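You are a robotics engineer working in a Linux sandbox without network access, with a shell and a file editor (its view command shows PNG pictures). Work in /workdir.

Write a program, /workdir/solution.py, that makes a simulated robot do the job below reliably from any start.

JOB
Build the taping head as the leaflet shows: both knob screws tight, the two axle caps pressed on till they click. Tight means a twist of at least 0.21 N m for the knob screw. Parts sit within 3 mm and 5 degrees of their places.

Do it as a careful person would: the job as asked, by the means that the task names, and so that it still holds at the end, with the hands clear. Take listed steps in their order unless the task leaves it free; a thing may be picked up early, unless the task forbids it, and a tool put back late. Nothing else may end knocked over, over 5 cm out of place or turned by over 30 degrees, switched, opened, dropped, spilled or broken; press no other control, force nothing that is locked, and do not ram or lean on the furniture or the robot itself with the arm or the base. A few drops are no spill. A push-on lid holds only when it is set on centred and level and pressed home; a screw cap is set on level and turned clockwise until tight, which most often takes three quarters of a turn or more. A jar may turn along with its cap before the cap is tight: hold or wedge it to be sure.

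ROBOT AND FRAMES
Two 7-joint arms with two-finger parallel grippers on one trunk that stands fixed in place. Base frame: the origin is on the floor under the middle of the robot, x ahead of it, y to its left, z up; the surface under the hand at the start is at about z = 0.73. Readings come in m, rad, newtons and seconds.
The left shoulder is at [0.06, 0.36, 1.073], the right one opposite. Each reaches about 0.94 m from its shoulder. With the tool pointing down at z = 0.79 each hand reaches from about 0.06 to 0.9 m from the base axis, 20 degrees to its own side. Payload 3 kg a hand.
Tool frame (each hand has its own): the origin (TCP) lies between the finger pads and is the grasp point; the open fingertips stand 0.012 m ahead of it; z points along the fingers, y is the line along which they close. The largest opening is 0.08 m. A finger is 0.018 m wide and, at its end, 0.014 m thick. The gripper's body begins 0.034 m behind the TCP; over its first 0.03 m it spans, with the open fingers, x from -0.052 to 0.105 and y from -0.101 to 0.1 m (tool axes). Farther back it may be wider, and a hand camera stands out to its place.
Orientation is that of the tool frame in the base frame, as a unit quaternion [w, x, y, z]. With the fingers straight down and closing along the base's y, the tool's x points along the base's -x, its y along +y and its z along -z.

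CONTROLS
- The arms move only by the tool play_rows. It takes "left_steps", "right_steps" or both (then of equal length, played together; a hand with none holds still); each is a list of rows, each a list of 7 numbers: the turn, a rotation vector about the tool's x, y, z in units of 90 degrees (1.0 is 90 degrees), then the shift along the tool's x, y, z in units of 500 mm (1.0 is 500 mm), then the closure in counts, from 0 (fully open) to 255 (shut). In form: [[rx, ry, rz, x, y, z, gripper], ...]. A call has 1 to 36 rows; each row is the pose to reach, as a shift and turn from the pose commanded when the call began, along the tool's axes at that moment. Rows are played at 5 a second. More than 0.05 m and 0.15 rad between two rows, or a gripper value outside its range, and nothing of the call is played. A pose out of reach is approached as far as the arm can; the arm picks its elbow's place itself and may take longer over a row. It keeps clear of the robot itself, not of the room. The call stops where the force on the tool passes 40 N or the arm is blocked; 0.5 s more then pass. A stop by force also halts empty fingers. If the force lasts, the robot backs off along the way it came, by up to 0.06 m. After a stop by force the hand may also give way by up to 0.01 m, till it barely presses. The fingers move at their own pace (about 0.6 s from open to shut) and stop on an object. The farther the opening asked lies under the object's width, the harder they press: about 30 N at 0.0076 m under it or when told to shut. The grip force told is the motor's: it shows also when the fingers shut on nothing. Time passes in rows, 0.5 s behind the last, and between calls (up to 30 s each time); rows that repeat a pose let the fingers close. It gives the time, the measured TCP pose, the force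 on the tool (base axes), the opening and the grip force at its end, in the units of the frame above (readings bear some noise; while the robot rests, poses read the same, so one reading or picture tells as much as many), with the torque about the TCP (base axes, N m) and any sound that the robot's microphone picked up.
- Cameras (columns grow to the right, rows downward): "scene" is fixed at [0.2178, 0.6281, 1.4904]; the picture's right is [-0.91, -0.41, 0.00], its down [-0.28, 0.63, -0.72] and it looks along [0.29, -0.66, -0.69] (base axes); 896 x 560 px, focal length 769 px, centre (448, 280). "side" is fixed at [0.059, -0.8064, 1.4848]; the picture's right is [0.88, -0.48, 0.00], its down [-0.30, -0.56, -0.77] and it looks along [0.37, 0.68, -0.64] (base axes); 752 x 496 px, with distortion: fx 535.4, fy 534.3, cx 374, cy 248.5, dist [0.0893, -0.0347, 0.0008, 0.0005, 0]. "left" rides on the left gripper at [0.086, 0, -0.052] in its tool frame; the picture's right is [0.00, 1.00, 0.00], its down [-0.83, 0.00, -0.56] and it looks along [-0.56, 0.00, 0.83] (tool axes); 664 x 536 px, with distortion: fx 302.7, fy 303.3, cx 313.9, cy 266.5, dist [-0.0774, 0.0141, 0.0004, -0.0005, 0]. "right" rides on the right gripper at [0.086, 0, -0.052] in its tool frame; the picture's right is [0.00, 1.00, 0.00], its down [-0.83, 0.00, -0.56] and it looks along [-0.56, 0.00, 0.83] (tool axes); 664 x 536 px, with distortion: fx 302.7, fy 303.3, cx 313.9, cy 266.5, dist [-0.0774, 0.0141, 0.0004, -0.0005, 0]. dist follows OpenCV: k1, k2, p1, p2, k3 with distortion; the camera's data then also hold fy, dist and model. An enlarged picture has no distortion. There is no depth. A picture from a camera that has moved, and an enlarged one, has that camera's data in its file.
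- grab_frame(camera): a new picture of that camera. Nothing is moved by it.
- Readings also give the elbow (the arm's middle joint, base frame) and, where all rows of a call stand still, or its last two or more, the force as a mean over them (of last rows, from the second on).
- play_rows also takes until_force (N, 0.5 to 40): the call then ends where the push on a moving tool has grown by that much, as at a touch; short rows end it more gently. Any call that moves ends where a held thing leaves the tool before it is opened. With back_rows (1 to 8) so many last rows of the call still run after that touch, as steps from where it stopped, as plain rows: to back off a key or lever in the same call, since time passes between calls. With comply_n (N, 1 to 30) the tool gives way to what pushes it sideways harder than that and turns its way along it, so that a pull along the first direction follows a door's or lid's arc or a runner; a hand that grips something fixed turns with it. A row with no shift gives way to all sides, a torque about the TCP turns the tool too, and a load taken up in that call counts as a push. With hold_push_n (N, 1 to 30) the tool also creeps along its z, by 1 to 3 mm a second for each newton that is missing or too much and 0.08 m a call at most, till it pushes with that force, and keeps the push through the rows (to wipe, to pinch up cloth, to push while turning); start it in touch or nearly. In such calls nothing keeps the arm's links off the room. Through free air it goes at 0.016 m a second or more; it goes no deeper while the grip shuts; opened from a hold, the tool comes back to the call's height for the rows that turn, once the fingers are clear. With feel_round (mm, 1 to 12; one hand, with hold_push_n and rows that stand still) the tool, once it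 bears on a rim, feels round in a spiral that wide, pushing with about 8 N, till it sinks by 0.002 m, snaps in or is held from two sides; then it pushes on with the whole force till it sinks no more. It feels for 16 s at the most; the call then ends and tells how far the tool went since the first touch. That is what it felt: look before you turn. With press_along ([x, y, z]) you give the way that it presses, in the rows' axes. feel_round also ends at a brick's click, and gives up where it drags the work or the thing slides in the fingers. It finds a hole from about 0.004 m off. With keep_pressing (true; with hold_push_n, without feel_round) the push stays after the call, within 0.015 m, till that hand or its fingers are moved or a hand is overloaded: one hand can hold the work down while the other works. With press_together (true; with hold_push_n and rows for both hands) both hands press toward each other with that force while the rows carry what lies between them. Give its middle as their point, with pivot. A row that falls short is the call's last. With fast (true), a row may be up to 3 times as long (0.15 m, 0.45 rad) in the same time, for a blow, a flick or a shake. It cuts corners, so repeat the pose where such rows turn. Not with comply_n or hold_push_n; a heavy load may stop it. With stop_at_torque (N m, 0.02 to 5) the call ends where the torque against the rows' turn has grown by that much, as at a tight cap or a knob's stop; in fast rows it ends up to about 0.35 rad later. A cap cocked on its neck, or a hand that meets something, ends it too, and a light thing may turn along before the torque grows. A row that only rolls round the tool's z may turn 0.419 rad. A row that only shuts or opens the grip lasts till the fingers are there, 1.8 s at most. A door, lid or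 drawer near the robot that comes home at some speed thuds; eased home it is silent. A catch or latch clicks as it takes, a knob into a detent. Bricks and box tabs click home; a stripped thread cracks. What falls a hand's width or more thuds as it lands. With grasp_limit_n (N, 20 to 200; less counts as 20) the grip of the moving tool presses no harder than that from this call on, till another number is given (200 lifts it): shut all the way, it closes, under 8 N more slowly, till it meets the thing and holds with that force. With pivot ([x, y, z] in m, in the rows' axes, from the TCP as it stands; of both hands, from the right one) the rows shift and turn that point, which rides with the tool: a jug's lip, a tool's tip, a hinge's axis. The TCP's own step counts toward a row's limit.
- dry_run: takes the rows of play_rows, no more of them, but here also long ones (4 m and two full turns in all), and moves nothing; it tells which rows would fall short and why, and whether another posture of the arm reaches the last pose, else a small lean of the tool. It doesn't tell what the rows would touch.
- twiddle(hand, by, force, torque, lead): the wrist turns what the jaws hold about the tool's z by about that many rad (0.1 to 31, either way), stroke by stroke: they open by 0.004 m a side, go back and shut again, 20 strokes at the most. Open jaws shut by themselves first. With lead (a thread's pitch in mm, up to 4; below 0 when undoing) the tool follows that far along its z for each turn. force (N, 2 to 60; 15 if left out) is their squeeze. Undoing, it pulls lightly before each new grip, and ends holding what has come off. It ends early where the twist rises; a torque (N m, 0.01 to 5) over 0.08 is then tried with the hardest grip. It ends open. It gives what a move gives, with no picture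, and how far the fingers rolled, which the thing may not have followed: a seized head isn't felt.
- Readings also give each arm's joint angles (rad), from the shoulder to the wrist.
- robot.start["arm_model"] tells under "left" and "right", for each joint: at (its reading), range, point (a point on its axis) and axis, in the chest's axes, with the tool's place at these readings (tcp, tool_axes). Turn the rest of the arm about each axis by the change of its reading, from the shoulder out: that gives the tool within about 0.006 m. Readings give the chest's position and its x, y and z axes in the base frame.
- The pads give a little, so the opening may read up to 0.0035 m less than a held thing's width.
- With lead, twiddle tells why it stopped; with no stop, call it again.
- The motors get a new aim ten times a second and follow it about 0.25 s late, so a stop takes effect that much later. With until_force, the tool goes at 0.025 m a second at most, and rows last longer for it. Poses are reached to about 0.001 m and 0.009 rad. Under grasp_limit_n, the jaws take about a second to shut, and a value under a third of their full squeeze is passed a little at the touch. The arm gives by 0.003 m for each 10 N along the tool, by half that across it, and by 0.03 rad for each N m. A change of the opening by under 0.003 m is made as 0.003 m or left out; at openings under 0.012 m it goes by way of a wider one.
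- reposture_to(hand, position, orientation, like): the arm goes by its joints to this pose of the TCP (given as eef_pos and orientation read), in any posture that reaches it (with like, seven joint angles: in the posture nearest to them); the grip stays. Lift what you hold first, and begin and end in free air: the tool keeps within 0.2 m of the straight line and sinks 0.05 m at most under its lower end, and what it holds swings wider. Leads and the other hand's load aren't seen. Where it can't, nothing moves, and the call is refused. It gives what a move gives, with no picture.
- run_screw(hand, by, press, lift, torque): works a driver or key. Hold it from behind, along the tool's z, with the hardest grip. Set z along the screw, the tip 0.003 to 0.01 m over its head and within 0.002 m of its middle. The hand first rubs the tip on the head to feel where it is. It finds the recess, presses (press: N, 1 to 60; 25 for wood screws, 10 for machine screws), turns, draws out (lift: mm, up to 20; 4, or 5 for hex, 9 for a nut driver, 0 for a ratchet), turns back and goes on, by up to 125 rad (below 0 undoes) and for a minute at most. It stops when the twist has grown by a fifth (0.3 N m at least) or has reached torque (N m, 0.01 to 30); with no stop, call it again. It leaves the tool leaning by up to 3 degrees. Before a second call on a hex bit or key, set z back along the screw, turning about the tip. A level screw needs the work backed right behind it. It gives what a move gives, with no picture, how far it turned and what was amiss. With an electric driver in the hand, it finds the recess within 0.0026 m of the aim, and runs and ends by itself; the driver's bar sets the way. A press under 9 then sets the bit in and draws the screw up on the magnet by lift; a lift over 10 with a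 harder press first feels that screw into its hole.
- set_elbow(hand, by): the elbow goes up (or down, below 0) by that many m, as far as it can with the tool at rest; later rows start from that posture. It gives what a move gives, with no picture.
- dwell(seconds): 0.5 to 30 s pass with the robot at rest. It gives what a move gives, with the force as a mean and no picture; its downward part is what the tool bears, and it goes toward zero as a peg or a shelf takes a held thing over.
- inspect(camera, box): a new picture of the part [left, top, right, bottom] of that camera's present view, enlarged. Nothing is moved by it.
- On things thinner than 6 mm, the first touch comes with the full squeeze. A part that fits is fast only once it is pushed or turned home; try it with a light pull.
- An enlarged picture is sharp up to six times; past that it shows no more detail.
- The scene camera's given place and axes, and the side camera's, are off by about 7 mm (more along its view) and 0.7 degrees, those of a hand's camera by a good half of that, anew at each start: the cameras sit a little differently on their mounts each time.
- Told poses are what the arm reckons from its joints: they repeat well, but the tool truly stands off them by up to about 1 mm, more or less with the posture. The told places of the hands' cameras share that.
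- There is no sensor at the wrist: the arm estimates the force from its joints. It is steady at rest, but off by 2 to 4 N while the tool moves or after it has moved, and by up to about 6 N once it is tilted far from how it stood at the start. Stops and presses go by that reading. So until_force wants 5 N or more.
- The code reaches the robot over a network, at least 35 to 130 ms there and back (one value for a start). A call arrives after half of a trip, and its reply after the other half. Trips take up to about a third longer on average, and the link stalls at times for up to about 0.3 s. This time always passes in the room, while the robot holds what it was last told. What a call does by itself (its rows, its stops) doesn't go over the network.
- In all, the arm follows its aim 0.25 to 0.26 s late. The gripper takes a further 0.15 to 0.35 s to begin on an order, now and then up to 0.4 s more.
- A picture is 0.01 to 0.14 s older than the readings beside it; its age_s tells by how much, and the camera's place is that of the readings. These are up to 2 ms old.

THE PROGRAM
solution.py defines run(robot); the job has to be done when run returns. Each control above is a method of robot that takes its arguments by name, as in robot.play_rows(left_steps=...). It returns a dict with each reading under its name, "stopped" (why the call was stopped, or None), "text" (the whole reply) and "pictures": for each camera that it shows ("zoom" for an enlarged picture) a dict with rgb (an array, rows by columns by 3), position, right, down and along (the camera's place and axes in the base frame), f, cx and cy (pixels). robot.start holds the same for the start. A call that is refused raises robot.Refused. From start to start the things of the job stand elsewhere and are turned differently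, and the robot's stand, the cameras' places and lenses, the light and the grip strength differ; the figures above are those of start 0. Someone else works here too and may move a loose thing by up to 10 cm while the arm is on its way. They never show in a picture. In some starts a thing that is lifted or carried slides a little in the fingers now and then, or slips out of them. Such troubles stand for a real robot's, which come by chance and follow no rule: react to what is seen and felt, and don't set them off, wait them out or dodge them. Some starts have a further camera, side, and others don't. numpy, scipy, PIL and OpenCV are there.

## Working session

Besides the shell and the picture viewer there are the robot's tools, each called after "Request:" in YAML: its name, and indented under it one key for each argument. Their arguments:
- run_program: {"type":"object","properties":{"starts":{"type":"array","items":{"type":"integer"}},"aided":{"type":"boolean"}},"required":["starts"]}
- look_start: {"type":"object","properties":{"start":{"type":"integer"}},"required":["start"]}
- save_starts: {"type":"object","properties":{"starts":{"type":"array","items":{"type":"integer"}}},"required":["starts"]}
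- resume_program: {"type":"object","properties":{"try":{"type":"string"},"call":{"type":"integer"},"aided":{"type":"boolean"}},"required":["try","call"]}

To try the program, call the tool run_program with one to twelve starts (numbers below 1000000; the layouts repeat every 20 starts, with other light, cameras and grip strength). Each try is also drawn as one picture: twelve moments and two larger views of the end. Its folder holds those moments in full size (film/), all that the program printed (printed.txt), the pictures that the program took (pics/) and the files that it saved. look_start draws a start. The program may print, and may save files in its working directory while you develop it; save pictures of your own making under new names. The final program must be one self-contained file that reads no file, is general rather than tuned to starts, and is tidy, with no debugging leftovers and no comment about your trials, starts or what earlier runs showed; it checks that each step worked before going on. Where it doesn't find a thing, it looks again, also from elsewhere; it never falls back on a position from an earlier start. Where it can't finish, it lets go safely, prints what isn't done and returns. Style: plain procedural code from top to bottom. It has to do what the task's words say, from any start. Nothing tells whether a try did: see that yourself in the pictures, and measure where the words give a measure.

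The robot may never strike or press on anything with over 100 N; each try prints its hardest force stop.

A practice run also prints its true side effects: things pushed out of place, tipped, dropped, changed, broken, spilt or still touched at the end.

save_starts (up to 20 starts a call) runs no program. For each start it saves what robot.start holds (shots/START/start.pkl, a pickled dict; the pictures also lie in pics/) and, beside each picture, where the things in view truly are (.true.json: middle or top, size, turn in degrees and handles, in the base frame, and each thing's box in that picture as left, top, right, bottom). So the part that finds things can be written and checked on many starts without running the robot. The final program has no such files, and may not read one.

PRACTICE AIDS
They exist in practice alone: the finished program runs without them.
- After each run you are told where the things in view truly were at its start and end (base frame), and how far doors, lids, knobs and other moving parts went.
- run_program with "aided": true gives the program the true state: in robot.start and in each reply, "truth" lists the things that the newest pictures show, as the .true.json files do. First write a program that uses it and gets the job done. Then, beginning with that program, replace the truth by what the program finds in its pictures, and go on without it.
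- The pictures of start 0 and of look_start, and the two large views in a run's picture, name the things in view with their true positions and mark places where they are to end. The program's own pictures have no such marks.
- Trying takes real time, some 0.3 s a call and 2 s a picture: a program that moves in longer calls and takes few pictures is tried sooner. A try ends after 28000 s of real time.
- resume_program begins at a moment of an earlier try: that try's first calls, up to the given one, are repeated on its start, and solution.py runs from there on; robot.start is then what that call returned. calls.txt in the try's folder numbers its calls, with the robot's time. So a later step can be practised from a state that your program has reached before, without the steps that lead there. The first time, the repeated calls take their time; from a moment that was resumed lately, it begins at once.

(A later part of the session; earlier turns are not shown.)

```bash
cd /workdir && cat src/25_find.py src/30_motion.py
```

```text
# ------------------------------------------------------------ finding things

HUES = {"red": (4, 12), "orange": (32, 8), "yellow": (46, 6), "green": (139, 25), "blue": (227, 20)}
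CELL = 2 * MM
TABLE_AREA = np.array([[0.14, -0.80], [1.10, 0.70]])

# The ways each kind can rest: its tilt, its spin about its own axis, the colour and outline
# of the patch that marks it from above, and in how many ways it may be turned for one such patch.
RESTS = {
    "head": [(0, 0, "blue", rounded(230, 130, 12, DECK), 2), (0, 0, "black", rounded(44, 16, 3, 110, HANDLE), 2)],
    "block": [(0, 0, "black", rounded(108, 44, 4, BLOCK_TOP), 1)],
    "plate": [(0, 0, "black", rounded(44, 16, 3, 30, HANDLE), 2)],
    "press": [(0, 0, "black", circle(24, 57), 1), (90, 0, "black", rounded(57, 48, 1, 24), 4)],
    "wiper": [(0, 0, "red", circle(17, 66), 1), (90, 0, "red", rounded(66, 34, 1, 17), 1)],
    "chute": [(0, 0, "green", rounded(58, 18, 4, 66), 2), (90, 0, "green", rounded(66, 18, 4, 55), 2),
              *[(90, spin, "green", rounded(66, 58, 1, 12), 4) for spin in (90, -90)]],
    "sleeve": [(0, 0, "dark", circle(7.5, 67), 1), (90, 0, "light", rounded(66, 12, 1, 20), 1)],
    "guide": [(0, 0, "dark", circle(4.5, 65), 1), (90, 0, "light", rounded(66, 22, 1, 14), 1)],
    "upper bush": [(0, 0, "orange", circle(15, 18), 1), (61.5, 0, "orange", circle(12, 12), 8),
                   (180, 0, "orange", circle(15, 5), 1)],
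    "lower bush": [(0, 0, "orange", circle(15, 5), 1), (118.5, 0, "orange", circle(12, 12), 8),
                   (180, 0, "orange", circle(15, 18), 1)],
    "screw": [(65.5, 0, "red", circle(13, 16, (9, 0)), 8), (90, 0, "red", circle(12, 14, (11, 0)), 8),
              (180, 0, "red", circle(14, 10), 1)],
    "cap": [(0, 0, "yellow", circle(9, 12), 1), (90, 0, "yellow", circle(9, 9), 8), (180, 0, "yellow", circle(9, 12), 1)],
}


def resting(kind, tilt, position, yaw, spin=0, level=TABLE_Z):
    """Pose of a thing that rests on a level face with this tilt."""
    shape, R = MODELS[kind], turn("YZ", [tilt * DEG, spin * DEG])
    shift = -R[:, 2] * shape["middle"][2]
    shift[2] = -(shape["edges"][:, :3] @ R[2]).min() if tilt else 0
    return pose([*position[:2], level], turn("z", yaw)) @ pose(shift, R)


def colour_map(view, colour):
    """How much each pixel has the colour, judged against the table's grey."""
    if "hsv" not in view:
        pixels = view["image"][:340:4, ::4].reshape(-1, 3)
        order = np.argsort(pixels.sum(1))
        grey = np.median(pixels[order[len(order) // 2:len(order) * 4 // 5]], axis=0)
        view["hsv"] = cv2.split(cv2.cvtColor(view["image"] / np.maximum(grey, 1), cv2.COLOR_RGB2HSV))
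    hue, saturation, value = view["hsv"]
    vivid = np.clip((saturation - 0.25) / 0.2, 0, 1)
    if colour == "black":
        return np.clip((0.72 - value) / 0.27, 0, 1) * (1 - vivid)
    if colour == "dark":
        return np.clip(1.2 - value, 0, 1) * (1 - 0.5 * vivid)
    if colour == "light":
        return np.clip((value - 0.8) / 0.4, 0, 1) * (1 - vivid)
    if colour == "print":
        lines = cv2.morphologyEx(value, cv2.MORPH_BLACKHAT, np.ones((7, 7), np.uint8)) > 0.06
        return np.minimum(3 * cv2.blur(lines.astype(np.float32), (9, 9)), 1) * (1 - vivid)
    centre, width = HUES[colour]
    return vivid * np.exp(-(((hue - centre + 180) % 360 - 180) / width) ** 4)


def plan_view(views, colour, height, area, others):
    """Map of a colour on a level plane, as the mean over the views that see each cell."""
    size = tuple(int(n) for n in (area[1] - area[0]) / CELL)
    x, y = np.meshgrid(*(np.linspace(a, b, n // 3) for a, b, n in zip(*area, size)))
    grid = np.c_[x.ravel(), y.ravel(), np.full(x.size, height)]
    plane = np.array([[CELL, 0, area[0, 0]], [0, CELL, area[0, 1]], [0, 0, height], [0, 0, 1]])
    total = weights = np.zeros(size[::-1], np.float32)
    for view in views:
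        seen = ~covered(grid, view, others) / norm(grid - camera(view)[:3, 3]) ** 2
        weight = cv2.resize(seen.reshape(x.shape).astype(np.float32), size)
        warp = view["K"] @ inv(camera(view))[:3] @ plane
        total = total + weight * cv2.warpPerspective(colour_map(view, colour), warp, size,
                                                     flags=cv2.INTER_LINEAR | cv2.WARP_INVERSE_MAP)
        weights = weights + weight
    return total / np.maximum(weights, 3)


def template(outline, yaw):
    """Weights that reward a colour inside an outline and punish it just outside."""
    corners = (outline * MM @ turn("z", yaw).T)[:, :2] / CELL
    rim = int(np.clip(np.abs(corners).max() / 8, 3, 12))
    half = int(np.abs(corners).max()) + rim + 2
    inside = cv2.fillConvexPoly(np.zeros((2 * half + 1,) * 2, np.uint8), np.int32((corners + half) * 16), 1, shift=4)
    around = cv2.dilate(inside, cv2.getStructuringElement(cv2.MORPH_ELLIPSE, (2 * rim + 1,) * 2)) - inside
    return np.float32(inside / inside.sum() - around / around.sum())


def guesses(kind, rest, views, level, area, others, count):
    """The places where the patch of a resting thing shows best: its match, and poses to try."""
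    tilt, spin, colour, outline, ways = rest
    centre = outline.mean(0)
    radii = norm(outline - centre)
    plan = plan_view(views, colour, level + centre[2] * MM, area, others)
    yaws = np.arange(0, np.pi, min(15 * DEG, 6 / radii.max())) if np.ptp(radii) > 0.1 else [0.0]
    best, which = np.zeros_like(plan), np.zeros(plan.shape, int)
    for k, yaw in enumerate(yaws):
        match = cv2.filter2D(plan, -1, template(outline - centre, yaw), borderType=cv2.BORDER_CONSTANT)
        best, which = np.maximum(best, match), np.where(match > best, k, which)
    for _ in range(count):
        _, match, _, cell = cv2.minMaxLoc(best)
        if match < (0.35 if colour in HUES else 0.2):
            return
        turns = yaws[which[cell[::-1]]] + np.arange(ways) * 2 * np.pi / ways
        patch = area[0] + CELL * np.array(cell)
        yield match, [resting(kind, tilt, patch - (turn("z", a) @ centre)[:2] * MM, a, spin, level) for a in turns]
        cv2.circle(best, cell, int(radii.max() * MM / CELL) + 4, 0, -1)


def best_views(views, point, count=4):
    """The views that show a point from nearest by."""
    seeing = [v for v in views if not covered(point[None], v, [])[0]]
    return sorted(seeing, key=lambda v: norm(camera(v)[:3, 3] - point))[:count]


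def overlap(a, b):
    """Whether two things would stand in one another."""
    for first, second in ((a, b), (b, a)):
        points = carry(inv(second["T"]), skin_of(first))
        for planes in MODELS[second["kind"]]["planes"]:
            if ((points @ planes[:, :3].T - planes[:, 3]).max(1) < -2.5 * MM).any():
                return True
    return False


def is_in_the_open(thing):
    """Whether a thing is not under or behind the easel."""
    places = [carry(inv(easel["T"]), middle(thing)) for easel in things("easel")]
    return not any(z < 0 and abs(y) < 0.206 for _, y, z in places)


def floors(others, area):
    """Where a thing may have come to rest, as level and area: the table, and the flat tops of other things."""
    found = [(TABLE_Z, area)]
    for thing in others:
        top = {"block": BLOCK_TOP, "plate": 5, "head": PLATE_TOP if is_covered() else DECK}.get(thing["kind"])
        points = skin_of(thing)[:, :2]
        if top and (points.max(0) > area[0]).all() and (points.min(0) < area[1]).all():
            found.append((TABLE_Z + top * MM, np.array([points.min(0) - 0.03, points.max(0) + 0.03])))
    return found


def find(kind, views, others, area=TABLE_AREA, fallen=False):
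    """What the views show that may be a thing of this kind, the clearest first."""
    rests, places = RESTS[kind][:1], [(TABLE_Z, area)]
    if kind == "head":
        rests = [RESTS[kind][is_covered()]]
    elif fallen:
        rests, places = RESTS[kind], floors(others, area)
    found = []
    for rest, (level, area) in itertools.product(rests, places):
        for match, starts in guesses(kind, rest, views, level, area, others, 9 if level == TABLE_Z else 2):
            near = best_views(views, carry(starts[0], MODELS[kind]["middle"]))
            T, share = max((fit(kind, start, near, (8, 8, 1, 0.1, 0.1, 20), 6, others) for start in starts),
                           key=lambda result: result[1])
            found.append({"kind": kind, "T": T, "share": share, "score": share + match})
    found = [thing for thing in found if thing["share"] > 0.3 and thing["score"] > 0.7 and is_in_the_open(thing)]
    return sorted(found, key=lambda thing: -thing["score"])


def find_easel(views):
    """The leaflet's board: the place where there is print on it and none just beside it."""
    rim = [((x, side * 206), (0, side)) for x in range(-130, 60, 20) for side in (-1, 1)]
    rim += [((-146, y), (-1, 0)) for y in range(-190, 191, 20)]
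    points = np.array([[*(np.array(at) + gap * np.array(out)), 0] for gap in (-45, -22, -2, 14, 30, 50) for at, out in rim]) * MM
    signs = np.repeat([1, -1], 3 * len(rim))
    maps = [colour_map(view, "print") for view in views]
    best = np.array([0.75, 0.0, 0.0])
    for spans, count in (((0.3, 0.4, 0.5), (31, 33, 11)), ((0.025, 0.03, 0.12), (11, 13, 9))):
        xs, ys, yaws = (np.linspace(b - s, b + s, n) for b, s, n in zip(best, spans, count))
        shifts = np.array([(x, y, 0) for x in xs for y in ys])
        boards = np.concatenate([carry(resting("easel", -60, (0, 0), yaw), points) + shifts[:, None] for yaw in yaws])
        score = 0
        for view, printed in zip(views, maps):
            seen = cv2.remap(printed, project(view, boards).astype(np.float32), None, cv2.INTER_LINEAR)
            score = score + seen @ signs
        turned, shifted = divmod(score.argmax(), len(shifts))
        best = np.r_[shifts[shifted, :2], yaws[turned]]
    T, share = fit("easel", resting("easel", -60, best[:2], best[2]), views, (8, 8, 1, 0.1, 0.1, 3), 10)
    return [{"kind": "easel", "T": T}] if share > 0.3 else []


def calibrate(hand, frame, views):
    """Finds how the camera sits on the hand from several views of the frame. Gives the misfit."""
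    marks = np.array([(*p, z) for p in PINS + POSTS for z in (DECK, PIN_TOP)]) * MM
    fits = max(([fit("frame", frame["T"] @ pose(rotation=turn("z", flip)), [view], (10, 10, 10, 3, 3, 3), 12)
                 for view in views] for flip in (0, np.pi)), key=lambda found: sum(share for _, share in found))
    seen = [(view, project(view, carry(T, marks))) for view, (T, share) in zip(views, fits) if share > 0.65]
    if len(seen) < 4:
        return np.inf
    start = max(fits, key=lambda found: found[1])[0]

    def misfit(x):
        ARMS[hand]["mount"], frame["T"] = CAMERA_ON_TOOL @ twist(x[:6]), start @ twist(x[6:])
        points = carry(frame["T"], marks)
        errors = [(project(view, points) - uv) * norm(points - camera(view)[:3, 3])[:, None] / view["K"][0, 0]
                  for view, uv in seen]
        level = [2 * (frame["T"][2, 3] - TABLE_Z), *(0.6 * frame["T"][:2, 2])]
        return np.r_[np.ravel(errors), level, 0.15 * x[:3], 0.06 * x[3:6]] / MM

    errors = misfit(least_squares(misfit, np.zeros(12), x_scale=MM).x)
    return np.sqrt(np.mean(errors[:-9] ** 2)) * MM


# ------------------------------------------------------------------ motion

SHOULDER = {"left": np.array([0.06, 0.36, 1.073]), "right": np.array([0.06, -0.36, 1.073])}
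SIDE = {"left": 1, "right": -1}
PARKED = {hand: pose([0.34, SIDE[hand] * 0.66, 1.04], pointing(0)) for hand in HANDS}
FULL_OPENING = 0.08
CLEAR_Z = TABLE_Z + 0.13
CORNERS = np.array(list(itertools.product((0, 1), repeat=3)))


def read_arms(reply):
    for hand, arm in ARMS.items():
        w, x, y, z = reply[hand + "_orientation"]
        arm["told"] = pose(reply[hand + "_eef_pos"], Rotation.from_quat([x, y, z, w]).as_matrix())
        arm["tool"] = arm["told"] @ arm["trim"]
        arm["opening"] = reply[hand + "_finger_gap"]
    SOUNDS.extend(re.findall(r"heard: (.*)", reply.get("text", "")))
    follow()
    return reply


def set_up(robot):
    ARMS.clear()
    THINGS.clear()
    MODELS["head"] = MODELS["frame"]
    for hand in HANDS:
        picture = robot.start["pictures"][hand]
        ARMS[hand] = {"closure": 0, "mount": CAMERA_ON_TOOL, "held": None, "trim": np.eye(4),
                      "K": intrinsics(picture), "dist": np.asarray(picture.get("dist", np.zeros(5)), float),
                      "size": np.array(picture["rgb"].shape[1::-1])}
    read_arms(robot.start)


def mid_yaw(hand, position):
    """Yaw of the tool at which the wrist stands in the middle of its range."""
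    return heading(position - SHOULDER[hand]) - SIDE[hand] * 45 * DEG


def yaw_of(hand, T):
    """The tool's yaw, counted the way that the wrist can turn."""
    centre = mid_yaw(hand, T[..., :3, 3])
    return centre + wrap(heading(T[..., :2, 1]) - np.pi / 2 - centre)


def boxes_of(hand):
    """The boxes that enclose the hand as it is, with what it holds."""
    arm = ARMS[hand]
    boxes = hand_boxes(arm["opening"])
    if arm["held"]:
        load = carry(inv(arm["grip"]), MODELS[arm["held"]["kind"]]["skin"])
        boxes = np.concatenate([boxes, [[load.min(0), load.max(0)]]])
    return boxes


def lowest(T, boxes):
    corners = (boxes[:, :1] + CORNERS * (boxes[:, 1:] - boxes[:, :1])).reshape(-1, 3)
    return (T[..., 2, :3] @ corners.T).min(-1) + T[..., 2, 3]


def aloft(T, boxes, level=CLEAR_Z):
    """The pose over T at which all the boxes are above the level."""
    return raised(T, max(0, level - lowest(T, boxes)))


def obstacles(some):
    """Points on these things; the easel, which is less well known, is made larger."""
    points = [np.zeros((0, 3))]
    for thing in some:
        if thing["kind"] == "easel":
            points.append(carry(thing["T"], MODELS["easel"]["skin"] * [1.06, 1.08, 1] + [0, 0, 0.015]))
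        else:
            points.append(skin_of(thing))
    return np.vstack(points)


def clearance(T, boxes, points, enough=0.02):
    """Distance between boxes in the frame T and the nearest of the points."""
    local = carry(inv(T), points)
    local = local[((local > boxes.min((0, 1)) - enough) & (local < boxes.max((0, 1)) + enough)).all(1)]
    outside = np.maximum(np.maximum(boxes[:, :1] - local, local - boxes[:, 1:]), 0)
    return norm(outside).min(initial=enough)


def between(A, B, step=0.03, angle=0.11):
    """Poses along the straight way from A to B, without A."""
    x = untwist(inv(A) @ B)
    n = int(max(norm(x[:3]) / step, norm(x[3:]) / angle)) + 1
    return [A @ twist(x * (i + 1) / n) for i in range(n)]


def swing(hand, A, B):
    """Poses from A to B that turn the wrist within its range and keep off the shoulder."""
    yaws = yaw_of(hand, A), yaw_of(hand, B)
    plain = [pose(rotation=turn("z", -yaw) @ T[:3, :3]) for yaw, T in zip(yaws, (A, B))]
    nod = untwist(inv(plain[0]) @ plain[1])
    radii = [norm((T[:3, 3] - SHOULDER[hand])[:2]) for T in (A, B)]
    n = int(max(norm(B[:3, 3] - A[:3, 3]) / 0.035, np.hypot(yaws[1] - yaws[0], norm(nod)) / 0.105)) + 1
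    poses = []
    for t in np.arange(1, n + 1) / n:
        position = (1 - t) * A[:3, 3] + t * B[:3, 3]
        out = (position - SHOULDER[hand])[:2]
        least = min(0.38, (1 - t) * radii[0] + t * radii[1])
        position[:2] += unit(out) * max(0, least - norm(out))
        poses.append(pose(position, turn("z", (1 - t) * yaws[0] + t * yaws[1])) @ plain[0] @ twist(t * nod))
    return poses


def rows_for(hand, poses):
    """Rows for these poses; a turn runs on past the half circle."""
    back, rows, last = inv(ARMS[hand]["tool"]), [], np.zeros(3)
    for T in poses:
        x = untwist(back @ T)
        last = min(x[3:], x[3:] - 2 * np.pi * unit(x[3:]), key=lambda turned: norm(turned - last))
        rows.append([*map(float, last / (np.pi / 2)), *map(float, x[:3] / 0.5), ARMS[hand]["closure"]])
    return rows


def in_reach(robot, hand, stops):
    """Whether the arm can follow a way through these poses."""
    poses = []
    for A, B in zip([ARMS[hand]["tool"]] + stops, stops):
        poses += swing(hand, A, B)[::-6][::-1]
    try:
        return "every row is in reach" in robot.dry_run(**{hand + "_steps": rows_for(hand, poses)})["text"]
    except robot.Refused:
        return False


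def off_by(hand, T):
    """How far the tool is from a pose; a radian counts as 0.15 m."""
    x = untwist(inv(T) @ ARMS[hand]["tool"])
    return max(norm(x[:3]), 0.15 * norm(x[3:]))


def play(robot, hand, poses, rest=0, **options):
    """Moves the hand through the poses, until it is stopped or falls short. Gives the last reply."""
    calls, first = [[]], ARMS[hand]["tool"]
    for T in [T for A, B in zip([first] + poses, poses) for T in between(A, B, 0.045)]:
        if len(calls[-1]) == 32 or norm(untwist(inv(first) @ T)[3:]) > 2.4:
            first = calls[-1][-1]
            calls.append([])
        calls[-1].append(T)
    calls[-1] += [calls[-1][-1]] * rest
    for call in calls:
        reply = read_arms(robot.play_rows(**{hand + "_steps": rows_for(hand, call)}, **options))
        if reply["stopped"] or off_by(hand, call[-1]) > 0.007:
            break
    return reply


def move(robot, hand, T, rest=0):
    """A short, straight move through free air."""
    return play(robot, hand, between(ARMS[hand]["tool"], T, 0.02), rest)


def feel(robot, hand, T, force=10, rest=0):
    """A slow, straight move that ends at a touch."""
    return play(robot, hand, between(ARMS[hand]["tool"], T, 0.003, 0.03), rest, until_force=force)


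def set_jaws(robot, hand, opening, **options):
    ARMS[hand]["closure"] = int(round(255 * (1 - np.clip(opening / FULL_OPENING, 0, 1))))
    return play(robot, hand, [ARMS[hand]["tool"]], **options)


def travel(robot, hand, target):
    """Takes the hand up, over everything, and down to the target. Tells whether it got there."""
    start, boxes = ARMS[hand]["tool"], boxes_of(hand)
    points = obstacles(without(ARMS[hand]["held"]))
    for level in CLEAR_Z + np.arange(0, 0.25, 0.04):
        up, over = aloft(start, boxes, level), aloft(target, boxes, level)
        way = swing(hand, up, over)
        if all(clearance(T, boxes, points) > 0.012 for T in way[:-1]):
            break
    if not in_reach(robot, hand, [up, over, target]):
        return False
    rise = between(start, up) + [up] if up[2, 3] > start[2, 3] else []
    sink = [over] + between(over, target) if over[2, 3] > target[2, 3] else []
    play(robot, hand, rise + way + sink, rest=3)
    return off_by(hand, target) < 0.007


def is_parked(hand):
    return off_by(hand, PARKED[hand]) < 0.03


def park(robot, hand):
    if not is_parked(hand) and not travel(robot, hand, PARKED[hand]):
        move(robot, hand, aloft(ARMS[hand]["tool"], boxes_of(hand), CLEAR_Z + 0.14))
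        read_arms(robot.reposture_to(hand=hand, position=PARKED[hand][:3, 3].tolist(), orientation=[0, 0, 1, 0]))


def make_room(robot, hand):
    """Takes the other hand out of this one's way."""
    park(robot, HANDS[hand == "left"])
```

```bash
cd /workdir && cat src/40_plan.py src/50_search.py
```

```text
# ---------------------------------------------------------------- planning

# How each kind is held: the point that the pads' ends close on, and the height
# on it that the fingertips have to stay above.
HOLDS = {"guide": ((0, 0, 51), 0), "wiper": ((0, 0, 51), 0), "press": ((0, 0, 44), 0), "sleeve": ((0, 0, 53), 0),
         "chute": ((0, 1.5, 51), 0), "plate": ((0, -2, 15), 8), "lower bush": ((0, 0, 12), 6.5),
         "upper bush": ((0, 0, 16), 10.5), "screw": ((0, 0, 27), 16), "cap": ((0, 0, 8), 2.5)}
JAW_PLAY = 0.012
ROUND = set(HOLDS) - {"chute", "plate"}
# The tilts, and heights over the table, at which a fallen thing may be let go to settle nearer to upright.
TIPPED = {"cap": [(25, 0), (105, 0), (105, 8)], "screw": [(65.5, 0), (100, 0), (100, 8)],
          "lower bush": [(50, 0), (50, 6), (118.5, 0), (125, 8)], "upper bush": [(100, 12)]}
SPINS = np.array([pose(rotation=turn("z", a * DEG)) for a in range(0, 360, 10)])


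def opening_for(kind, grip):
    """How far the jaws open to pass round a thing."""
    points = carry(inv(grip), MODELS[kind]["skin"])
    in_the_way = (np.abs(points[:, 0]) < 0.011) & (points[:, 2] < 0.012) & (np.abs(points[:, 1]) < 0.034)
    return 2 * np.abs(points[in_the_way, 1]).max() + JAW_PLAY


def grips_for(kind, T, askew=False):
    """Tool poses, in a thing's frame, by which it can be taken as it stands or lies."""
    point, floor = HOLDS[kind]
    depths = [0.006]
    if upright(T):
        T, yaw, level = np.eye(4), 0.0, floor * MM
        turns = list(itertools.product((0,) if kind in ROUND else (0, 180), (0, 10, -10, 20, -20, 30, -30, 45, -45)))
        depths += [0.015] * (point[2] > 40)
    else:
        inverted = lean(T) < 20 * DEG
        yaw = heading(T[:3, 1]) - np.pi / 2 if inverted else heading(T[:3, 2])
        level = carry(T, MODELS[kind]["skin"])[:, 2].min() + 2 * MM
        turns = list(itertools.product((0, 180), (-45, -35, -25, -15, 0, 15, 25, 35, 45)))
        if askew and not inverted:
            turns += itertools.product([a for a in range(0, 360, 15) if a % 180], (0, -20, 20, 40))
        if kind == "lower bush":
            point = (0, 0, 3)
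        elif kind == "upper bush" and inverted:
            point, level = (0, 0, 6), level + 4.5 * MM
    tools = [pose(carry(T, np.array(point) * MM), pointing(yaw + a * DEG, tilt * DEG)) @ pose([0, 0, -depth])
             for a, tilt in turns for depth in depths if not tilt or depth == depths[0]]
    return [inv(T) @ aloft(tool, hand_boxes(0)[:1], level) for tool in tools]


def room_cost(tool, boxes, points):
    """What it costs to have the hand here: nothing in the clear, endless where it would touch."""
    points = points[norm(points[:, :2] - carry(tool, [0, 0, -0.14])[:2]) < 0.13 + 0.15 * np.sin(lean(tool))]
    room = min(clearance(raised(tool, 0.004), boxes[:6], points), clearance(tool, boxes[6:], points))
    return 0.012 / room - 0.6 if room > 0.003 else np.inf


def arm_cost(hand, tools):
    """What each of these tool poses costs the arm: little when easy, endless when out of its range."""
    roll = np.abs(yaw_of(hand, tools) - mid_yaw(hand, tools[:, :3, 3]))
    strain = np.maximum(0, (roll / DEG - 90) / 60)
    for height in (tools[:, 2, 3], np.maximum(tools[:, 2, 3], CLEAR_Z + 0.03)):
        wrist = np.c_[tools[:, :2, 3], height] - 0.207 * tools[:, :3, 2] - SHOULDER[hand]
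        axial = (wrist * tools[:, :3, 2]).sum(1)
        span = np.hypot(axial, np.sqrt(norm(wrist) ** 2 - axial ** 2) - 0.088)
        strain = np.max([strain, (span - 0.62) / 0.085, (0.30 - span) / 0.17], axis=0)
    return np.where(strain < 1.1, 2 * strain ** 2 + 0.1 * roll + (lean(tools) / (30 * DEG)) ** 2, np.inf)


def rated(kind, poses, grip, points):
    """For each hand, the poses of a thing at which this grip keeps off the points, the cheapest first."""
    poses = np.array(poses)
    if kind in ROUND and lean(poses[0]) < 20 * DEG:
        poses = (poses[:, None] @ SPINS).reshape(-1, 4, 4)
    boxes, tools = hand_boxes(opening_for(kind, grip)), poses @ grip
    shallow = norm(grip[:3, 3] - np.array(HOLDS[kind][0]) * MM) > 0.014
    flaw = 0.7 * shallow + 6 * abs(grip[2, 1]) * (kind in ROUND)
    costs = np.array([arm_cost(hand, tools) + flaw for hand in HANDS])
    costs[:, (tools[:, 2, 2] > -np.cos(67 * DEG)) | (lowest(tools, boxes[:6]) < TABLE_Z + MM)
          | (lowest(tools, boxes[6:]) < TABLE_Z + 0.006)] = np.inf
    for i in np.nonzero(costs.min(0) < np.inf)[0]:
        costs[:, i] += room_cost(tools[i], boxes, points)
    return {hand: [(cost[i], poses[i]) for i in np.argsort(cost) if cost[i] < np.inf]
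            for hand, cost in zip(HANDS, costs)}


def options(kind, starts, goals, others, straight=False):
    """Ways to take a thing from a start to a goal, as (hand, grip, rated starts, rated goals)."""
    ways, points = [], obstacles(others)
    for grip in grips_for(kind, starts[0], askew=abs(tilt_of(goals[0]) - tilt_of(starts[0])) < 10):
        if straight and lean(grip) > DEG:
            continue
        if len(starts) > len(goals) and not any(rated(kind, goals, grip, points).values()):
            continue
        takes = rated(kind, starts, grip, points)
        if any(takes.values()):
            puts = rated(kind, goals, grip, points)
            ways += [(hand, grip, takes[hand], puts[hand]) for hand in HANDS if takes[hand] and puts[hand]]
    return ways


def unlike(choices):
    """The choices that differ clearly from the first."""
    first = choices[0][1]
    return [(cost, T) for cost, T in choices
            if norm(T[:3, 3] - first[:3, 3]) > 0.02 or norm(untwist(inv(first) @ T)[3:]) > 25 * DEG]


def visit(T, grip):
    """The tool's way down to a thing at T and up again."""
    over = raised(T, max(0, CLEAR_Z - T[2, 3])) @ grip
    return [over, T @ grip, over]


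def aspects(thing):
    """A thing's pose, and the other way to read it if it lies and both its ends are alike."""
    if upright(thing["T"]) or MODELS[thing["kind"]]["height"] < 0.05:
        return [thing["T"]]
    centre = pose(carry(thing["T"], [0, 0, MODELS[thing["kind"]]["middle"][2]]))
    return [thing["T"], centre @ pose(rotation=turn("z", np.pi)) @ inv(centre) @ thing["T"]]


def choose(robot, candidates, goals, straight=False):
    """The easiest way within reach to take one of the things to a goal: thing, hand and tool pose."""
    ways = [(thing, *way) for thing in candidates if goals
            for way in options(thing["kind"], aspects(thing), goals, without(thing), straight)]
    for _ in range(60):
        ways = [way for way in ways if way[3] and way[4]]
        if not ways:
            break
        ways.sort(key=lambda w: w[3][0][0] + w[4][0][0] + 0.3 * is_parked(w[1]))
        thing, hand, grip, takes, puts = ways[0]
        make_room(robot, hand)
        if not in_reach(robot, hand, visit(takes[0][1], grip)):
            takes[:] = unlike(takes)
        elif not in_reach(robot, hand, visit(takes[0][1], grip) + visit(puts[0][1], grip)):
            puts[:] = unlike(puts)
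        else:
            thing["T"] = takes[0][1]
            return thing, hand, thing["T"] @ grip
    return None


def as_it_rests(thing):
    """The tilt, of those at which its kind rests on the table, that is nearest to the thing's own."""
    return min((rest[0] for rest in RESTS[thing["kind"]]), key=lambda tilt: abs(tilt - tilt_of(thing["T"])))


def free_spots():
    """Roomy spots on the table, some for each hand and some for both."""
    grid = np.array(list(itertools.product(*(np.arange(a, b, 0.02) for a, b in TABLE["area"].T))))
    room = cKDTree(obstacles(THINGS)[::3, :2]).query(grid)[0]
    grid, room = grid[room > 0.045], room[room > 0.045]
    awkward = [np.maximum(0, np.abs(norm(grid - SHOULDER[hand][:2]) - 0.52) - 0.08) for hand in HANDS]
    spots = []
    for effort in (*awkward, np.maximum(*awkward)):
        wanted = len(spots) + 3
        for spot in grid[np.argsort(effort - np.minimum(room, 0.2))]:
            if len(spots) < wanted and all(norm(spot - other) > 0.08 for other in spots):
                spots.append(spot)
    return spots


def free_places(thing, tilt):
    """Poses in which a thing may be put down on the table with this tilt."""
    kind = thing["kind"]
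    spin = -heading(-thing["T"][2]) / DEG if kind == "chute" and tilt else 0
    yaws = [0] if kind in ROUND and abs(tilt - 90) > 70 else range(0, 360, 30)
    bounds = np.array([[MODELS[kind]["skin"].min(0), MODELS[kind]["skin"].max(0)]])
    points = obstacles(without(thing))
    poses = [resting(kind, tilt, spot, yaw * DEG, spin) for spot in free_spots() for yaw in yaws]
    return [T for T in poses if clearance(T, bounds, points) > 0.015]


def stopovers(thing, tilt, goals):
    """Free places from which a thing is easily taken on to a goal."""
    places = free_places(thing, tilt)
    ways = options(thing["kind"], places, goals, without(thing)) if places and goals else []
    if not ways:
        return []
    totals, poses = map(np.array, zip(*((cost + puts[0][0], T) for _, _, takes, puts in ways for cost, T in takes)))
    alike = slice(2 if thing["kind"] in ROUND else 0, 4)
    easy = poses[totals < totals.min() + 1.5][:, :, alike]
    return [place for place in places if np.abs(easy - place[:, alike]).max((1, 2)).min() < 1e-6]


def block_holes():
    """The poses of a screw in the free holes of the block."""
    stands = [things("block")[0]["T"] @ pose(np.array([*hole, BLOCK_TOP - SHANK]) * MM) for hole in BLOCK_HOLES]
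    return [T for T in stands if all(norm(screw["T"][:3, 3] - T[:3, 3]) > 0.01 for screw in things("screw"))]


def stages(thing, goals):
    """Places that bring a part nearer to its goal, the best first, each with the thing that they lie on."""
    kind, tilt = thing["kind"], tilt_of(thing["T"])
    stands = block_holes() if kind == "screw" else stopovers(thing, 0, goals)
    yield stands, things("block")[0] if kind == "screw" else None
    if upright(thing["T"]):
        return
    yield stopovers(thing, tilt, stands), None
    for lesser, height in TIPPED.get(kind, ()):
        if lesser < tilt - 10:
            tipped = [raised(T, height * MM) for T in free_places(thing, lesser)]
            yield tipped, None
            yield stopovers(thing, tilt, tipped[::2]), None


def next_move(robot, kind, seat):
    """What to do next to get a part of this kind on its seat.

    That is the move itself where it can be made. Else the part is stood up or
    taken to a better place first, or a neighbour is taken out of its way.
    Gives thing, hand, tool pose, the goals and the thing that they lie on.
    """
    goals = [head()["T"] @ seat]
    parts = sorted(things(kind), key=lambda thing: tilt_of(thing["T"]))
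    plan = choose(robot, [thing for thing in parts if kind != "screw" or upright(thing["T"])], goals, kind == "screw")
    if plan:
        return *plan, goals, head()
    for thing in parts:
        for places, host in stages(thing, goals):
            plan = choose(robot, [thing], places)
            if plan:
                return *plan, places, host
    for thing in parts:
        for blocker in blockers(thing):
            places = free_places(blocker, as_it_rests(blocker))
            places = [T for T in places if norm(T[:2, 3] - thing["T"][:2, 3]) > 0.14]
            plan = choose(robot, [blocker], places)
            if plan:
                return *plan, places, None
    raise Trouble(f"no way was found to take the {NAMES[kind]} to its place")


def cost_to_take(thing, points):
    takes = (rated(thing["kind"], [thing["T"]], grip, points) for grip in grips_for(thing["kind"], thing["T"], True))
    return min((choices[0][0] for take in takes for choices in take.values() if choices), default=np.inf)


def blockers(thing):
    """The loose neighbours of a thing, first those without which it could be taken."""
    def distance(neighbour):
        return norm(skin_of(neighbour)[:, :2] - middle(thing)[:2]).min()

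    near = [other for other in without(thing) if other["kind"] in HOLDS and distance(other) < 0.11
            and not (other["kind"] == "screw" and upright(other["T"]))]
    return sorted(near, key=lambda other: (cost_to_take(thing, obstacles(without(thing, other))), distance(other)))


# --------------------------------------------------------------- searching

KIT = {"block": 1, "plate": 1, "press": 1, "wiper": 1, "chute": 1, "sleeve": 2, "guide": 3,
       "upper bush": 1, "lower bush": 1, "screw": 2, "cap": 2}
LOOKOUTS = [(0.44, 0.40), (0.66, 0.38), (0.66, 0.12), (0.42, 0.10)]
LOOKOUT_Z = TABLE_Z + 0.295


def measure_thing(view, thing, reach=4):
    """Measures a thing that stands about where it was. Tells whether it is there."""
    big = thing["kind"] in ("head", "plate", "block")
    freedom = (5, 5, 2, 0.2, 0.2, 3) if thing["kind"] == "head" else (5, 5, 0.5, 0.1, 0.1, 8)
    T, share = fit(thing["kind"], thing["T"], [view], freedom, reach, without(thing))
    if share < (0.55 if big else 0.7):
        return False
    thing["T"] = T
    return True


def is_there(robot, hand, thing, reach=4):
    return measure_thing(look(robot, hand, skin_of(thing)), thing, reach)


def measure_grip(robot, hand):
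    """Sees whether the held thing has slid or turned in the fingers, and by how much."""
    arm = ARMS[hand]
    thing = arm["held"]
    kind, T, axes = thing["kind"], thing["T"], arm["tool"][:3, :3]
    views = [look(robot, hand, skin_of(thing))]
    T, share = fit(kind, T, views, (0.3, 0.3, 0.3, 0.2, 0.2, 0.2), 1, (), axes)
    if share < 0.9:
        starts = [raised(T, -drop) for drop in (0, 0.005, 0.01, 0.015)]
        for freedom in ((1, 0.3, 4, 0.3, 0.5, 0.3), (3, 0.5, 4, 1, 8, 1)):
            moved, better = max((fit(kind, start, views, freedom, 3, (), axes) for start in starts),
                                key=lambda result: result[1])
            if better > max(0.6, share + 0.08):
                T, share = moved, better
    if share > 0.6:
        arm["grip"] = inv(T) @ arm["tool"]
        follow()


def gone(robot, hand, spot):
    """The things round a spot that should show in the hand's camera and do not."""
    view, lost = look(robot, hand), []
    for thing in without(*things("easel"), *things("block")):
        points, others = skin_of(thing), without(thing)
        if thing.get("sure") or norm(points[:, :2] - spot[:2]).min() > 0.22:
            continue
        if covered(points, view, others).mean() < 0.4:
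            if fit(thing["kind"], thing["T"], [view], (3, 3, 0.5, 0.1, 0.1, 3), 3, others)[1] < 0.25:
                lost.append(thing)
    return lost


def survey(robot, yaw=0.0):
    """Pictures of the whole table from both hands."""
    views = []
    for hand in HANDS:
        make_room(robot, hand)
        for x, y in LOOKOUTS:
            lookout = pose([x, SIDE[hand] * y - 0.04, 1.0], pointing(SIDE[hand] * yaw, 15 * DEG))
            if travel(robot, hand, aloft(lookout, boxes_of(hand), LOOKOUT_Z)):
                views.append(look(robot, hand))
    return views


def free_hand(point):
    """The empty hand that is best placed to look at a point."""
    empty = [hand for hand in HANDS if not ARMS[hand]["held"]]
    return min(empty, key=lambda hand: norm(point - SHOULDER[hand]) + 0.15 * is_parked(hand))


def views_round(robot, hand, point, turns, points=None):
    """Pictures from over a point, with the hand turned and tilted in these ways."""
    make_room(robot, hand)
    out = (point - SHOULDER[hand])[:2]
    over = np.r_[SHOULDER[hand][:2] + unit(out) * np.clip(norm(out), 0.33, 0.68), TABLE_Z + 0.25]
    boxes, solids = boxes_of(hand), obstacles(things("easel"))
    for yaw, tilt in turns:
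        T = pose(over, pointing(mid_yaw(hand, over) + SIDE[hand] * yaw * DEG, tilt * DEG))
        if clearance(T, boxes, solids) < 0.02:
            T = aloft(T, boxes, LOOKOUT_Z)
        if travel(robot, hand, T):
            yield look(robot, hand, points)


def confirmed(robot, candidates, count, certain):
    """Up to so many of the candidates; those that score less than certain are looked at closely first."""
    chosen, doubts = [], 0
    for thing in candidates:
        if len(chosen) == count or doubts == count + 3:
            break
        if any(overlap(thing, other) for other in THINGS + chosen):
            continue
        if thing["score"] < certain:
            doubts += 1
            spot = middle(thing)
            views = views_round(robot, free_hand(spot), spot, [(0, 0), (90, 0)], skin_of(thing))
            if not any(measure_thing(view, thing, 5) for view in views):
                continue
        chosen.append(thing)
    return chosen


def look_for(robot, lost):
    """Finds things again, first round where they were and then all over the table."""
    spot = middle(lost[0])
    area = np.array([spot[:2] - 0.24, spot[:2] + 0.24])
    THINGS[:] = without(*lost)
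    views = list(views_round(robot, free_hand(spot), spot, [(100, 5), (0, 5), (-100, 5)]))
    for yaw in (0, -50 * DEG, None):
        for thing in list(lost) if views else []:
            for found in confirmed(robot, find(thing["kind"], views, THINGS, area, True), 1, np.inf):
                thing.update(sure=norm(middle(found) - middle(thing)) < 0.005, T=found["T"])
                THINGS.append(thing)
                lost = [other for other in lost if other is not thing]
        if not lost:
            return
        if yaw is not None:
            views, area = views + survey(robot, yaw), TABLE_AREA
    raise Trouble(f"the {NAMES[lost[0]['kind']]} was not found again")


def set_cameras(robot):
    """Calibrates both hand cameras on the bare frame."""
    turns = [(130, 0), (65, -12), (0, 15), (-60, 0), (-120, 0)]
    for hand in reversed(HANDS):
        for _ in range(3):
            views = list(views_round(robot, hand, middle(head()), turns, skin_of(head())))
            if calibrate(hand, head(), views) < 0.5 * MM:
                break
            ARMS[hand]["mount"] = CAMERA_ON_TOOL
            look_for(robot, [head()])
        else:
            raise Trouble("the cameras could not be calibrated")


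def missing():
    return [kind for kind, count in {"head": 1, "easel": 1, **KIT}.items() if len(things(kind)) < count]


def take_stock(robot):
    """Finds the frame, the easel and all the parts."""
    views = []
    for yaw in (0, -50 * DEG, 40 * DEG):
        views += survey(robot, yaw)
        if not things("easel"):
            THINGS.extend(find_easel(views))
        if not things("head"):
            THINGS.extend(find("head", views, THINGS)[:1])
            if not things("head"):
                continue
            set_cameras(robot)
        for kind, count in KIT.items():
            if len(things(kind)) < count:
                candidates = find(kind, views, THINGS, fallen=yaw != 0)
                THINGS.extend(confirmed(robot, candidates, count - len(things(kind)), 1.15))
        if not missing():
            easel = skin_of(things("easel")[0])
            near, far, centre = obstacles(THINGS)[:, 0].min() + 0.03, easel[:, 0].min(), easel[:, 1].mean()
            TABLE["area"] = np.array([[near, centre - 0.54], [far + 0.02, centre + 0.54]])
            return
    raise Trouble(f"the {NAMES[missing()[0]]} was not found")
```

```bash
cd /workdir && cat src/60_handle.py src/70_job.py
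```

```text
# ---------------------------------------------------------------- handling

def rise(robot, hand):
    start = ARMS[hand]["tool"]
    play(robot, hand, between(start, aloft(start, boxes_of(hand)), 0.012), rest=3)


def let_go(robot, hand):
    """Opens the jaws and lifts the hand clear."""
    arm = ARMS[hand]
    opening = arm["opening"]
    if arm["held"]:
        opening = max(opening, opening_for(arm["held"]["kind"], arm["grip"]))
    arm["held"] = None
    set_jaws(robot, hand, opening)
    rise(robot, hand)


def holds(hand):
    """Whether the thing that was taken still keeps the jaws apart."""
    arm = ARMS[hand]
    return bool(arm["held"]) and arm["opening"] > 0.005


def grasp(robot, hand, thing, grip):
    """Lowers the open jaws round a thing and shuts them. Tells whether they hold it."""
    arm = ARMS[hand]
    move(robot, hand, aloft(thing["T"] @ grip, boxes_of(hand), skin_of(thing)[:, 2].max() + 0.006), rest=1)
    feel(robot, hand, thing["T"] @ grip, rest=1)
    if off_by(hand, thing["T"] @ grip) > 0.003:
        return False
    grip = inv(thing["T"]) @ arm["tool"]
    set_jaws(robot, hand, 0)
    centre = carry(inv(grip), np.array(HOLDS[thing["kind"]][0]) * MM)
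    arm["held"], arm["grip"] = thing, grip @ pose([0, centre[1], 0])
    return abs(arm["opening"] + JAW_PLAY - opening_for(thing["kind"], arm["grip"])) < 0.007


def take(robot, hand, thing, grip):
    """Takes a thing by the planned grip and lifts it. Tells whether it is in the hand."""
    set_jaws(robot, hand, opening_for(thing["kind"], grip))
    if not travel(robot, hand, aloft(thing["T"] @ grip, boxes_of(hand))):
        return False
    lost = gone(robot, hand, middle(thing))
    if not lost and is_there(robot, hand, thing):
        over = aloft(thing["T"] @ grip, boxes_of(hand), skin_of(thing)[:, 2].max() + 0.01)
        stopped = move(robot, hand, over, rest=3)["stopped"]
        if not stopped and is_there(robot, hand, thing, 2) and grasp(robot, hand, thing, grip):
            rise(robot, hand)
            if holds(hand):
                return True
        let_go(robot, hand)
    look_for(robot, lost or [thing])
    return False


def best_seat(robot, hand, base, seats):
    """The seat, turned as suits the arm, at which the held thing can be put down."""
    arm = ARMS[hand]
    make_room(robot, hand)
    points = obstacles(without(arm["held"]))
    choices = rated(arm["held"]["kind"], [base @ seat for seat in seats], arm["grip"], points)[hand] if seats else []
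    for _ in range(12):
        if not choices:
            break
        if in_reach(robot, hand, visit(choices[0][1], arm["grip"])):
            return inv(base) @ choices[0][1]
        choices = unlike(choices)
    return None


def sight(robot, hand, seat, grip):
    """Measures the head with the empty hand from where the plate, which hides it, is to be put on."""
    if travel(robot, hand, raised(head()["T"] @ seat @ grip, 0.07)) and is_there(robot, hand, head()):
        move(robot, hand, raised(head()["T"] @ seat @ grip, 0.05), rest=3)
        if is_there(robot, hand, head()):
            return True
    look_for(robot, [head()])
    return False


def line_up(robot, hand, host, seat):
    """Brings the held thing to just over its seat, measuring both on the way. Gives the goal, or None."""
    arm, thing = ARMS[hand], ARMS[hand]["held"]
    goal = host["T"] @ seat if host else seat
    if not travel(robot, hand, aloft(goal @ arm["grip"], boxes_of(hand))):
        return None
    mouth = TABLE_Z + MM * {"head": PIN_TOP, "block": BLOCK_TOP, None: 6}[host and host["kind"]]
    for margin in (0.009, 0.004):
        if not holds(hand):
            return None
        measure_grip(robot, hand)
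        if host and thing["kind"] != "plate":
            if not is_there(robot, hand, host):
                rise(robot, hand)
                look_for(robot, [host])
                return None
            goal = host["T"] @ seat
        lowest_point = carry(goal, MODELS[thing["kind"]]["skin"])[:, 2].min()
        move(robot, hand, goal @ pose((mouth + margin - lowest_point) * goal[2, :3]) @ arm["grip"], rest=3)
    return goal if holds(hand) else None


def relative(places, host):
    return [inv(host["T"]) @ place for place in places] if host else places


def lower(robot, hand, goal, hole):
    """Lowers the held thing to the goal, feeling round for the hole if it meets a rim. Tells whether it is there."""
    arm = ARMS[hand]
    feel(robot, hand, goal @ arm["grip"], rest=1)
    for _ in range(2):
        if hole and holds(hand) and arm["held"]["T"][2, 3] > goal[2, 3] + 0.003:
            play(robot, hand, [arm["tool"]], rest=9, hold_push_n=12, feel_round=3,
                 press_along=(-UP @ arm["tool"][:3, :3]).tolist())
    return holds(hand) and arm["held"]["T"][2, 3] < goal[2, 3] + (0.003 if hole else 0.015)


def put(robot, hand, host, seats):
    """Brings the held thing to one of the seats, on the host or else on the table. Gives its pose, or None."""
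    for _ in range(3):
        seat = best_seat(robot, hand, host["T"] if host else np.eye(4), seats) if holds(hand) else None
        if seat is None:
            break
        goal = line_up(robot, hand, host, seat)
        if goal is None:
            continue
        if lower(robot, hand, goal, bool(host)):
            return goal
        if holds(hand):
            rise(robot, hand)
            if host and ARMS[hand]["held"]["kind"] == "plate":
                look_for(robot, [host])
    return None


def leave(robot, hand, place):
    """Lets the held thing go at its place, or after it has slipped out, and sees where it is."""
    thing = ARMS[hand]["held"]
    let_go(robot, hand)
    if place is not None:
        thing["T"] = place
    if place is None or not is_there(robot, hand, thing, 8):
        look_for(robot, [thing])


def set_aside(robot, hand):
    """Puts down what the hand holds, wherever there is room."""
    thing, place = ARMS[hand]["held"], None
    if thing["kind"] == "screw":
        block = things("block")[0]
        place = put(robot, hand, block, relative(block_holes(), block))
    for tilt, *_ in sorted(RESTS[thing["kind"]], key=lambda rest: abs(rest[0] - tilt_of(thing["T"]))):
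        if place is None and holds(hand):
            place = put(robot, hand, None, free_places(thing, tilt))
    if place is None and holds(hand):
        raise Trouble(f"no place was found to put the {NAMES[thing['kind']]} down")
    leave(robot, hand, place)


# ----------------------------------------------------------------- the job

# The leaflet's steps: the part, its seat on the frame, and how far over that the hand stops.
STEPS = [("lower bush", (*PRESS_PIN, 12.7), 42), ("press", (*PRESS_PIN, 17.7), 1),
         ("upper bush", (*PRESS_PIN, 61.7), 3), *[("guide", (*pin, 12.7), 1) for pin in GUIDE_PINS],
         ("wiper", (*WIPER_PIN, 12.7), 1), ("chute", (-2, -46, 12.3), 1),
         *[("sleeve", (*post, 12.5), 1) for post in POSTS], ("plate", (0, 0, 80.3), 0.5),
         *[("screw", (*post, 73.4), 4) for post in POSTS],
         *[("cap", (*pin, 86), 4) for pin in (PRESS_PIN, WIPER_PIN)]]
TORQUE, LEAST_TORQUE, PITCH = 0.34, 0.25, 1.25


def tighten(robot, hand):
    """Turns the screw in until the twist has twice come up. Tells whether it did."""
    tight = 0
    for _ in range(5):
        why = read_arms(robot.twiddle(hand=hand, by=2 if tight else 31, torque=TORQUE, lead=PITCH))["stopped"] or ""
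        slipped = re.search(r"about ([0-9.]+) N m", why)
        tight += "torque asked for" in why or bool(slipped) and float(slipped[1]) > LEAST_TORQUE
        if tight == 2:
            return True
    return False


def click_on(robot, hand):
    """Presses the cap down. Tells whether it was heard to snap on."""
    feel(robot, hand, raised(ARMS[hand]["tool"], -0.014), 28)
    return any("snap" in sound or "click" in sound for sound in SOUNDS)


FASTENERS = {"screw": tighten, "cap": click_on}


def gap_over(robot, hand, thing, seat):
    """How far over its seat the picture shows the part, or None if it is not there."""
    thing["T"] = head()["T"] @ seat
    is_there(robot, hand, head())
    thing["T"] = place = head()["T"] @ seat
    heights = np.arange(0, (PIN_TOP + 4) * MM - seat[2, 3], 0.004)
    for some in (heights[:1], heights):
        view = look(robot, hand, np.vstack([skin_of(thing), skin_of(thing) + some[-1] * UP]))
        T, share = max((fit(thing["kind"], raised(place, height), [view], (0.7, 0.7, 3, 0.5, 0.5, 1), 2.5, without(thing))
                        for height in some), key=lambda result: result[1])
        if share > (0.8 if some is not heights else 0.6):
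            return T[2, 3] - place[2, 3]
    return None


def finish(robot, hand, thing, grip, seat, stop):
    """Fastens a part that has been lowered on to the head, lets go and checks it. Tells whether it is on."""
    kind = thing["kind"]
    seat = seat @ pose(rotation=turn("z", heading((inv(head()["T"]) @ thing["T"])[:, 0]) * (kind in ROUND)))
    fast = kind not in FASTENERS
    for attempt in range(3):
        if holds(hand) and kind in FASTENERS:
            fast = FASTENERS[kind](robot, hand) or (kind == "cap" and attempt > 0)
        let_go(robot, hand)
        gap = gap_over(robot, hand, thing, seat)
        if gap is None:
            return False
        if fast and gap < max(0.002, stop - 0.004):
            return True
        thing["T"] = head()["T"] @ raised(seat, gap)
        set_jaws(robot, hand, opening_for(kind, grip))
        if grasp(robot, hand, thing, grip) and kind not in FASTENERS:
            feel(robot, hand, head()["T"] @ raised(seat, stop) @ ARMS[hand]["grip"], 20)
    let_go(robot, hand)
    raise Trouble(f"the {NAMES[kind]} does not go home")


def fit_part(robot, kind, place, stop):
    """One step of the leaflet."""
    seat = pose(np.array(place) * MM)
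    for _ in range(10):
        thing, hand, tool, goals, host = next_move(robot, kind, raised(seat, stop * MM))
        grip, seats = inv(thing["T"]) @ tool, relative(goals, host)
        if kind == "plate" and host and not sight(robot, hand, seat, grip):
            continue
        if not take(robot, hand, thing, grip):
            continue
        SOUNDS.clear()
        place = put(robot, hand, host, seats)
        over_seat = host is head() and norm((inv(head()["T"] @ seat) @ thing["T"])[:2, 3]) < 0.01
        if place is None and holds(hand):
            set_aside(robot, hand)
        elif not over_seat:
            leave(robot, hand, place)
        elif finish(robot, hand, thing, grip, seat, stop * MM):
            MODELS["head"] = joined(MODELS["head"], MODELS[kind], seat[:3, 3])
            THINGS[:] = without(thing)
            for other in THINGS:
                other["sure"] = False
            return
        else:
            look_for(robot, [thing])
    raise Trouble(f"the {NAMES[kind]} could not be fitted")


def fetch_early(robot):
    """Moves away the small parts that would be shut in once the head has been built up."""
    built = MODELS["head"]
    for kind, place, _ in STEPS:
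        built = joined(built, MODELS[kind], np.array(place) * MM)
    points = np.vstack([carry(head()["T"], built["skin"]), obstacles(things("easel") + things("block"))])
    for thing in 2 * (things("cap") + things("screw")):
        if not (thing["kind"] == "screw" and upright(thing["T"])) and cost_to_take(thing, points) > 4:
            plan = choose(robot, [thing], free_places(thing, as_it_rests(thing)))
            if plan and take(robot, plan[1], thing, inv(thing["T"]) @ plan[2]):
                set_aside(robot, plan[1])


def withdraw(robot, hand):
    """Gets the hand empty and out of the way."""
    try:
        if holds(hand):
            set_aside(robot, hand)
        park(robot, hand)
    except (Trouble, robot.Refused) as trouble:
        print(f"The {hand} hand is not clear: {trouble}")


def run(robot):
    set_up(robot)
    done = 0
    try:
        take_stock(robot)
        fetch_early(robot)
        for step in STEPS:
            fit_part(robot, *step)
            done += 1
    except (Trouble, robot.Refused) as trouble:
        print(f"Stopped: {trouble}.")
        print("Not fitted:", ", ".join(NAMES[kind] for kind, _, _ in STEPS[done:]))
    for hand in HANDS:
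        withdraw(robot, hand)
```

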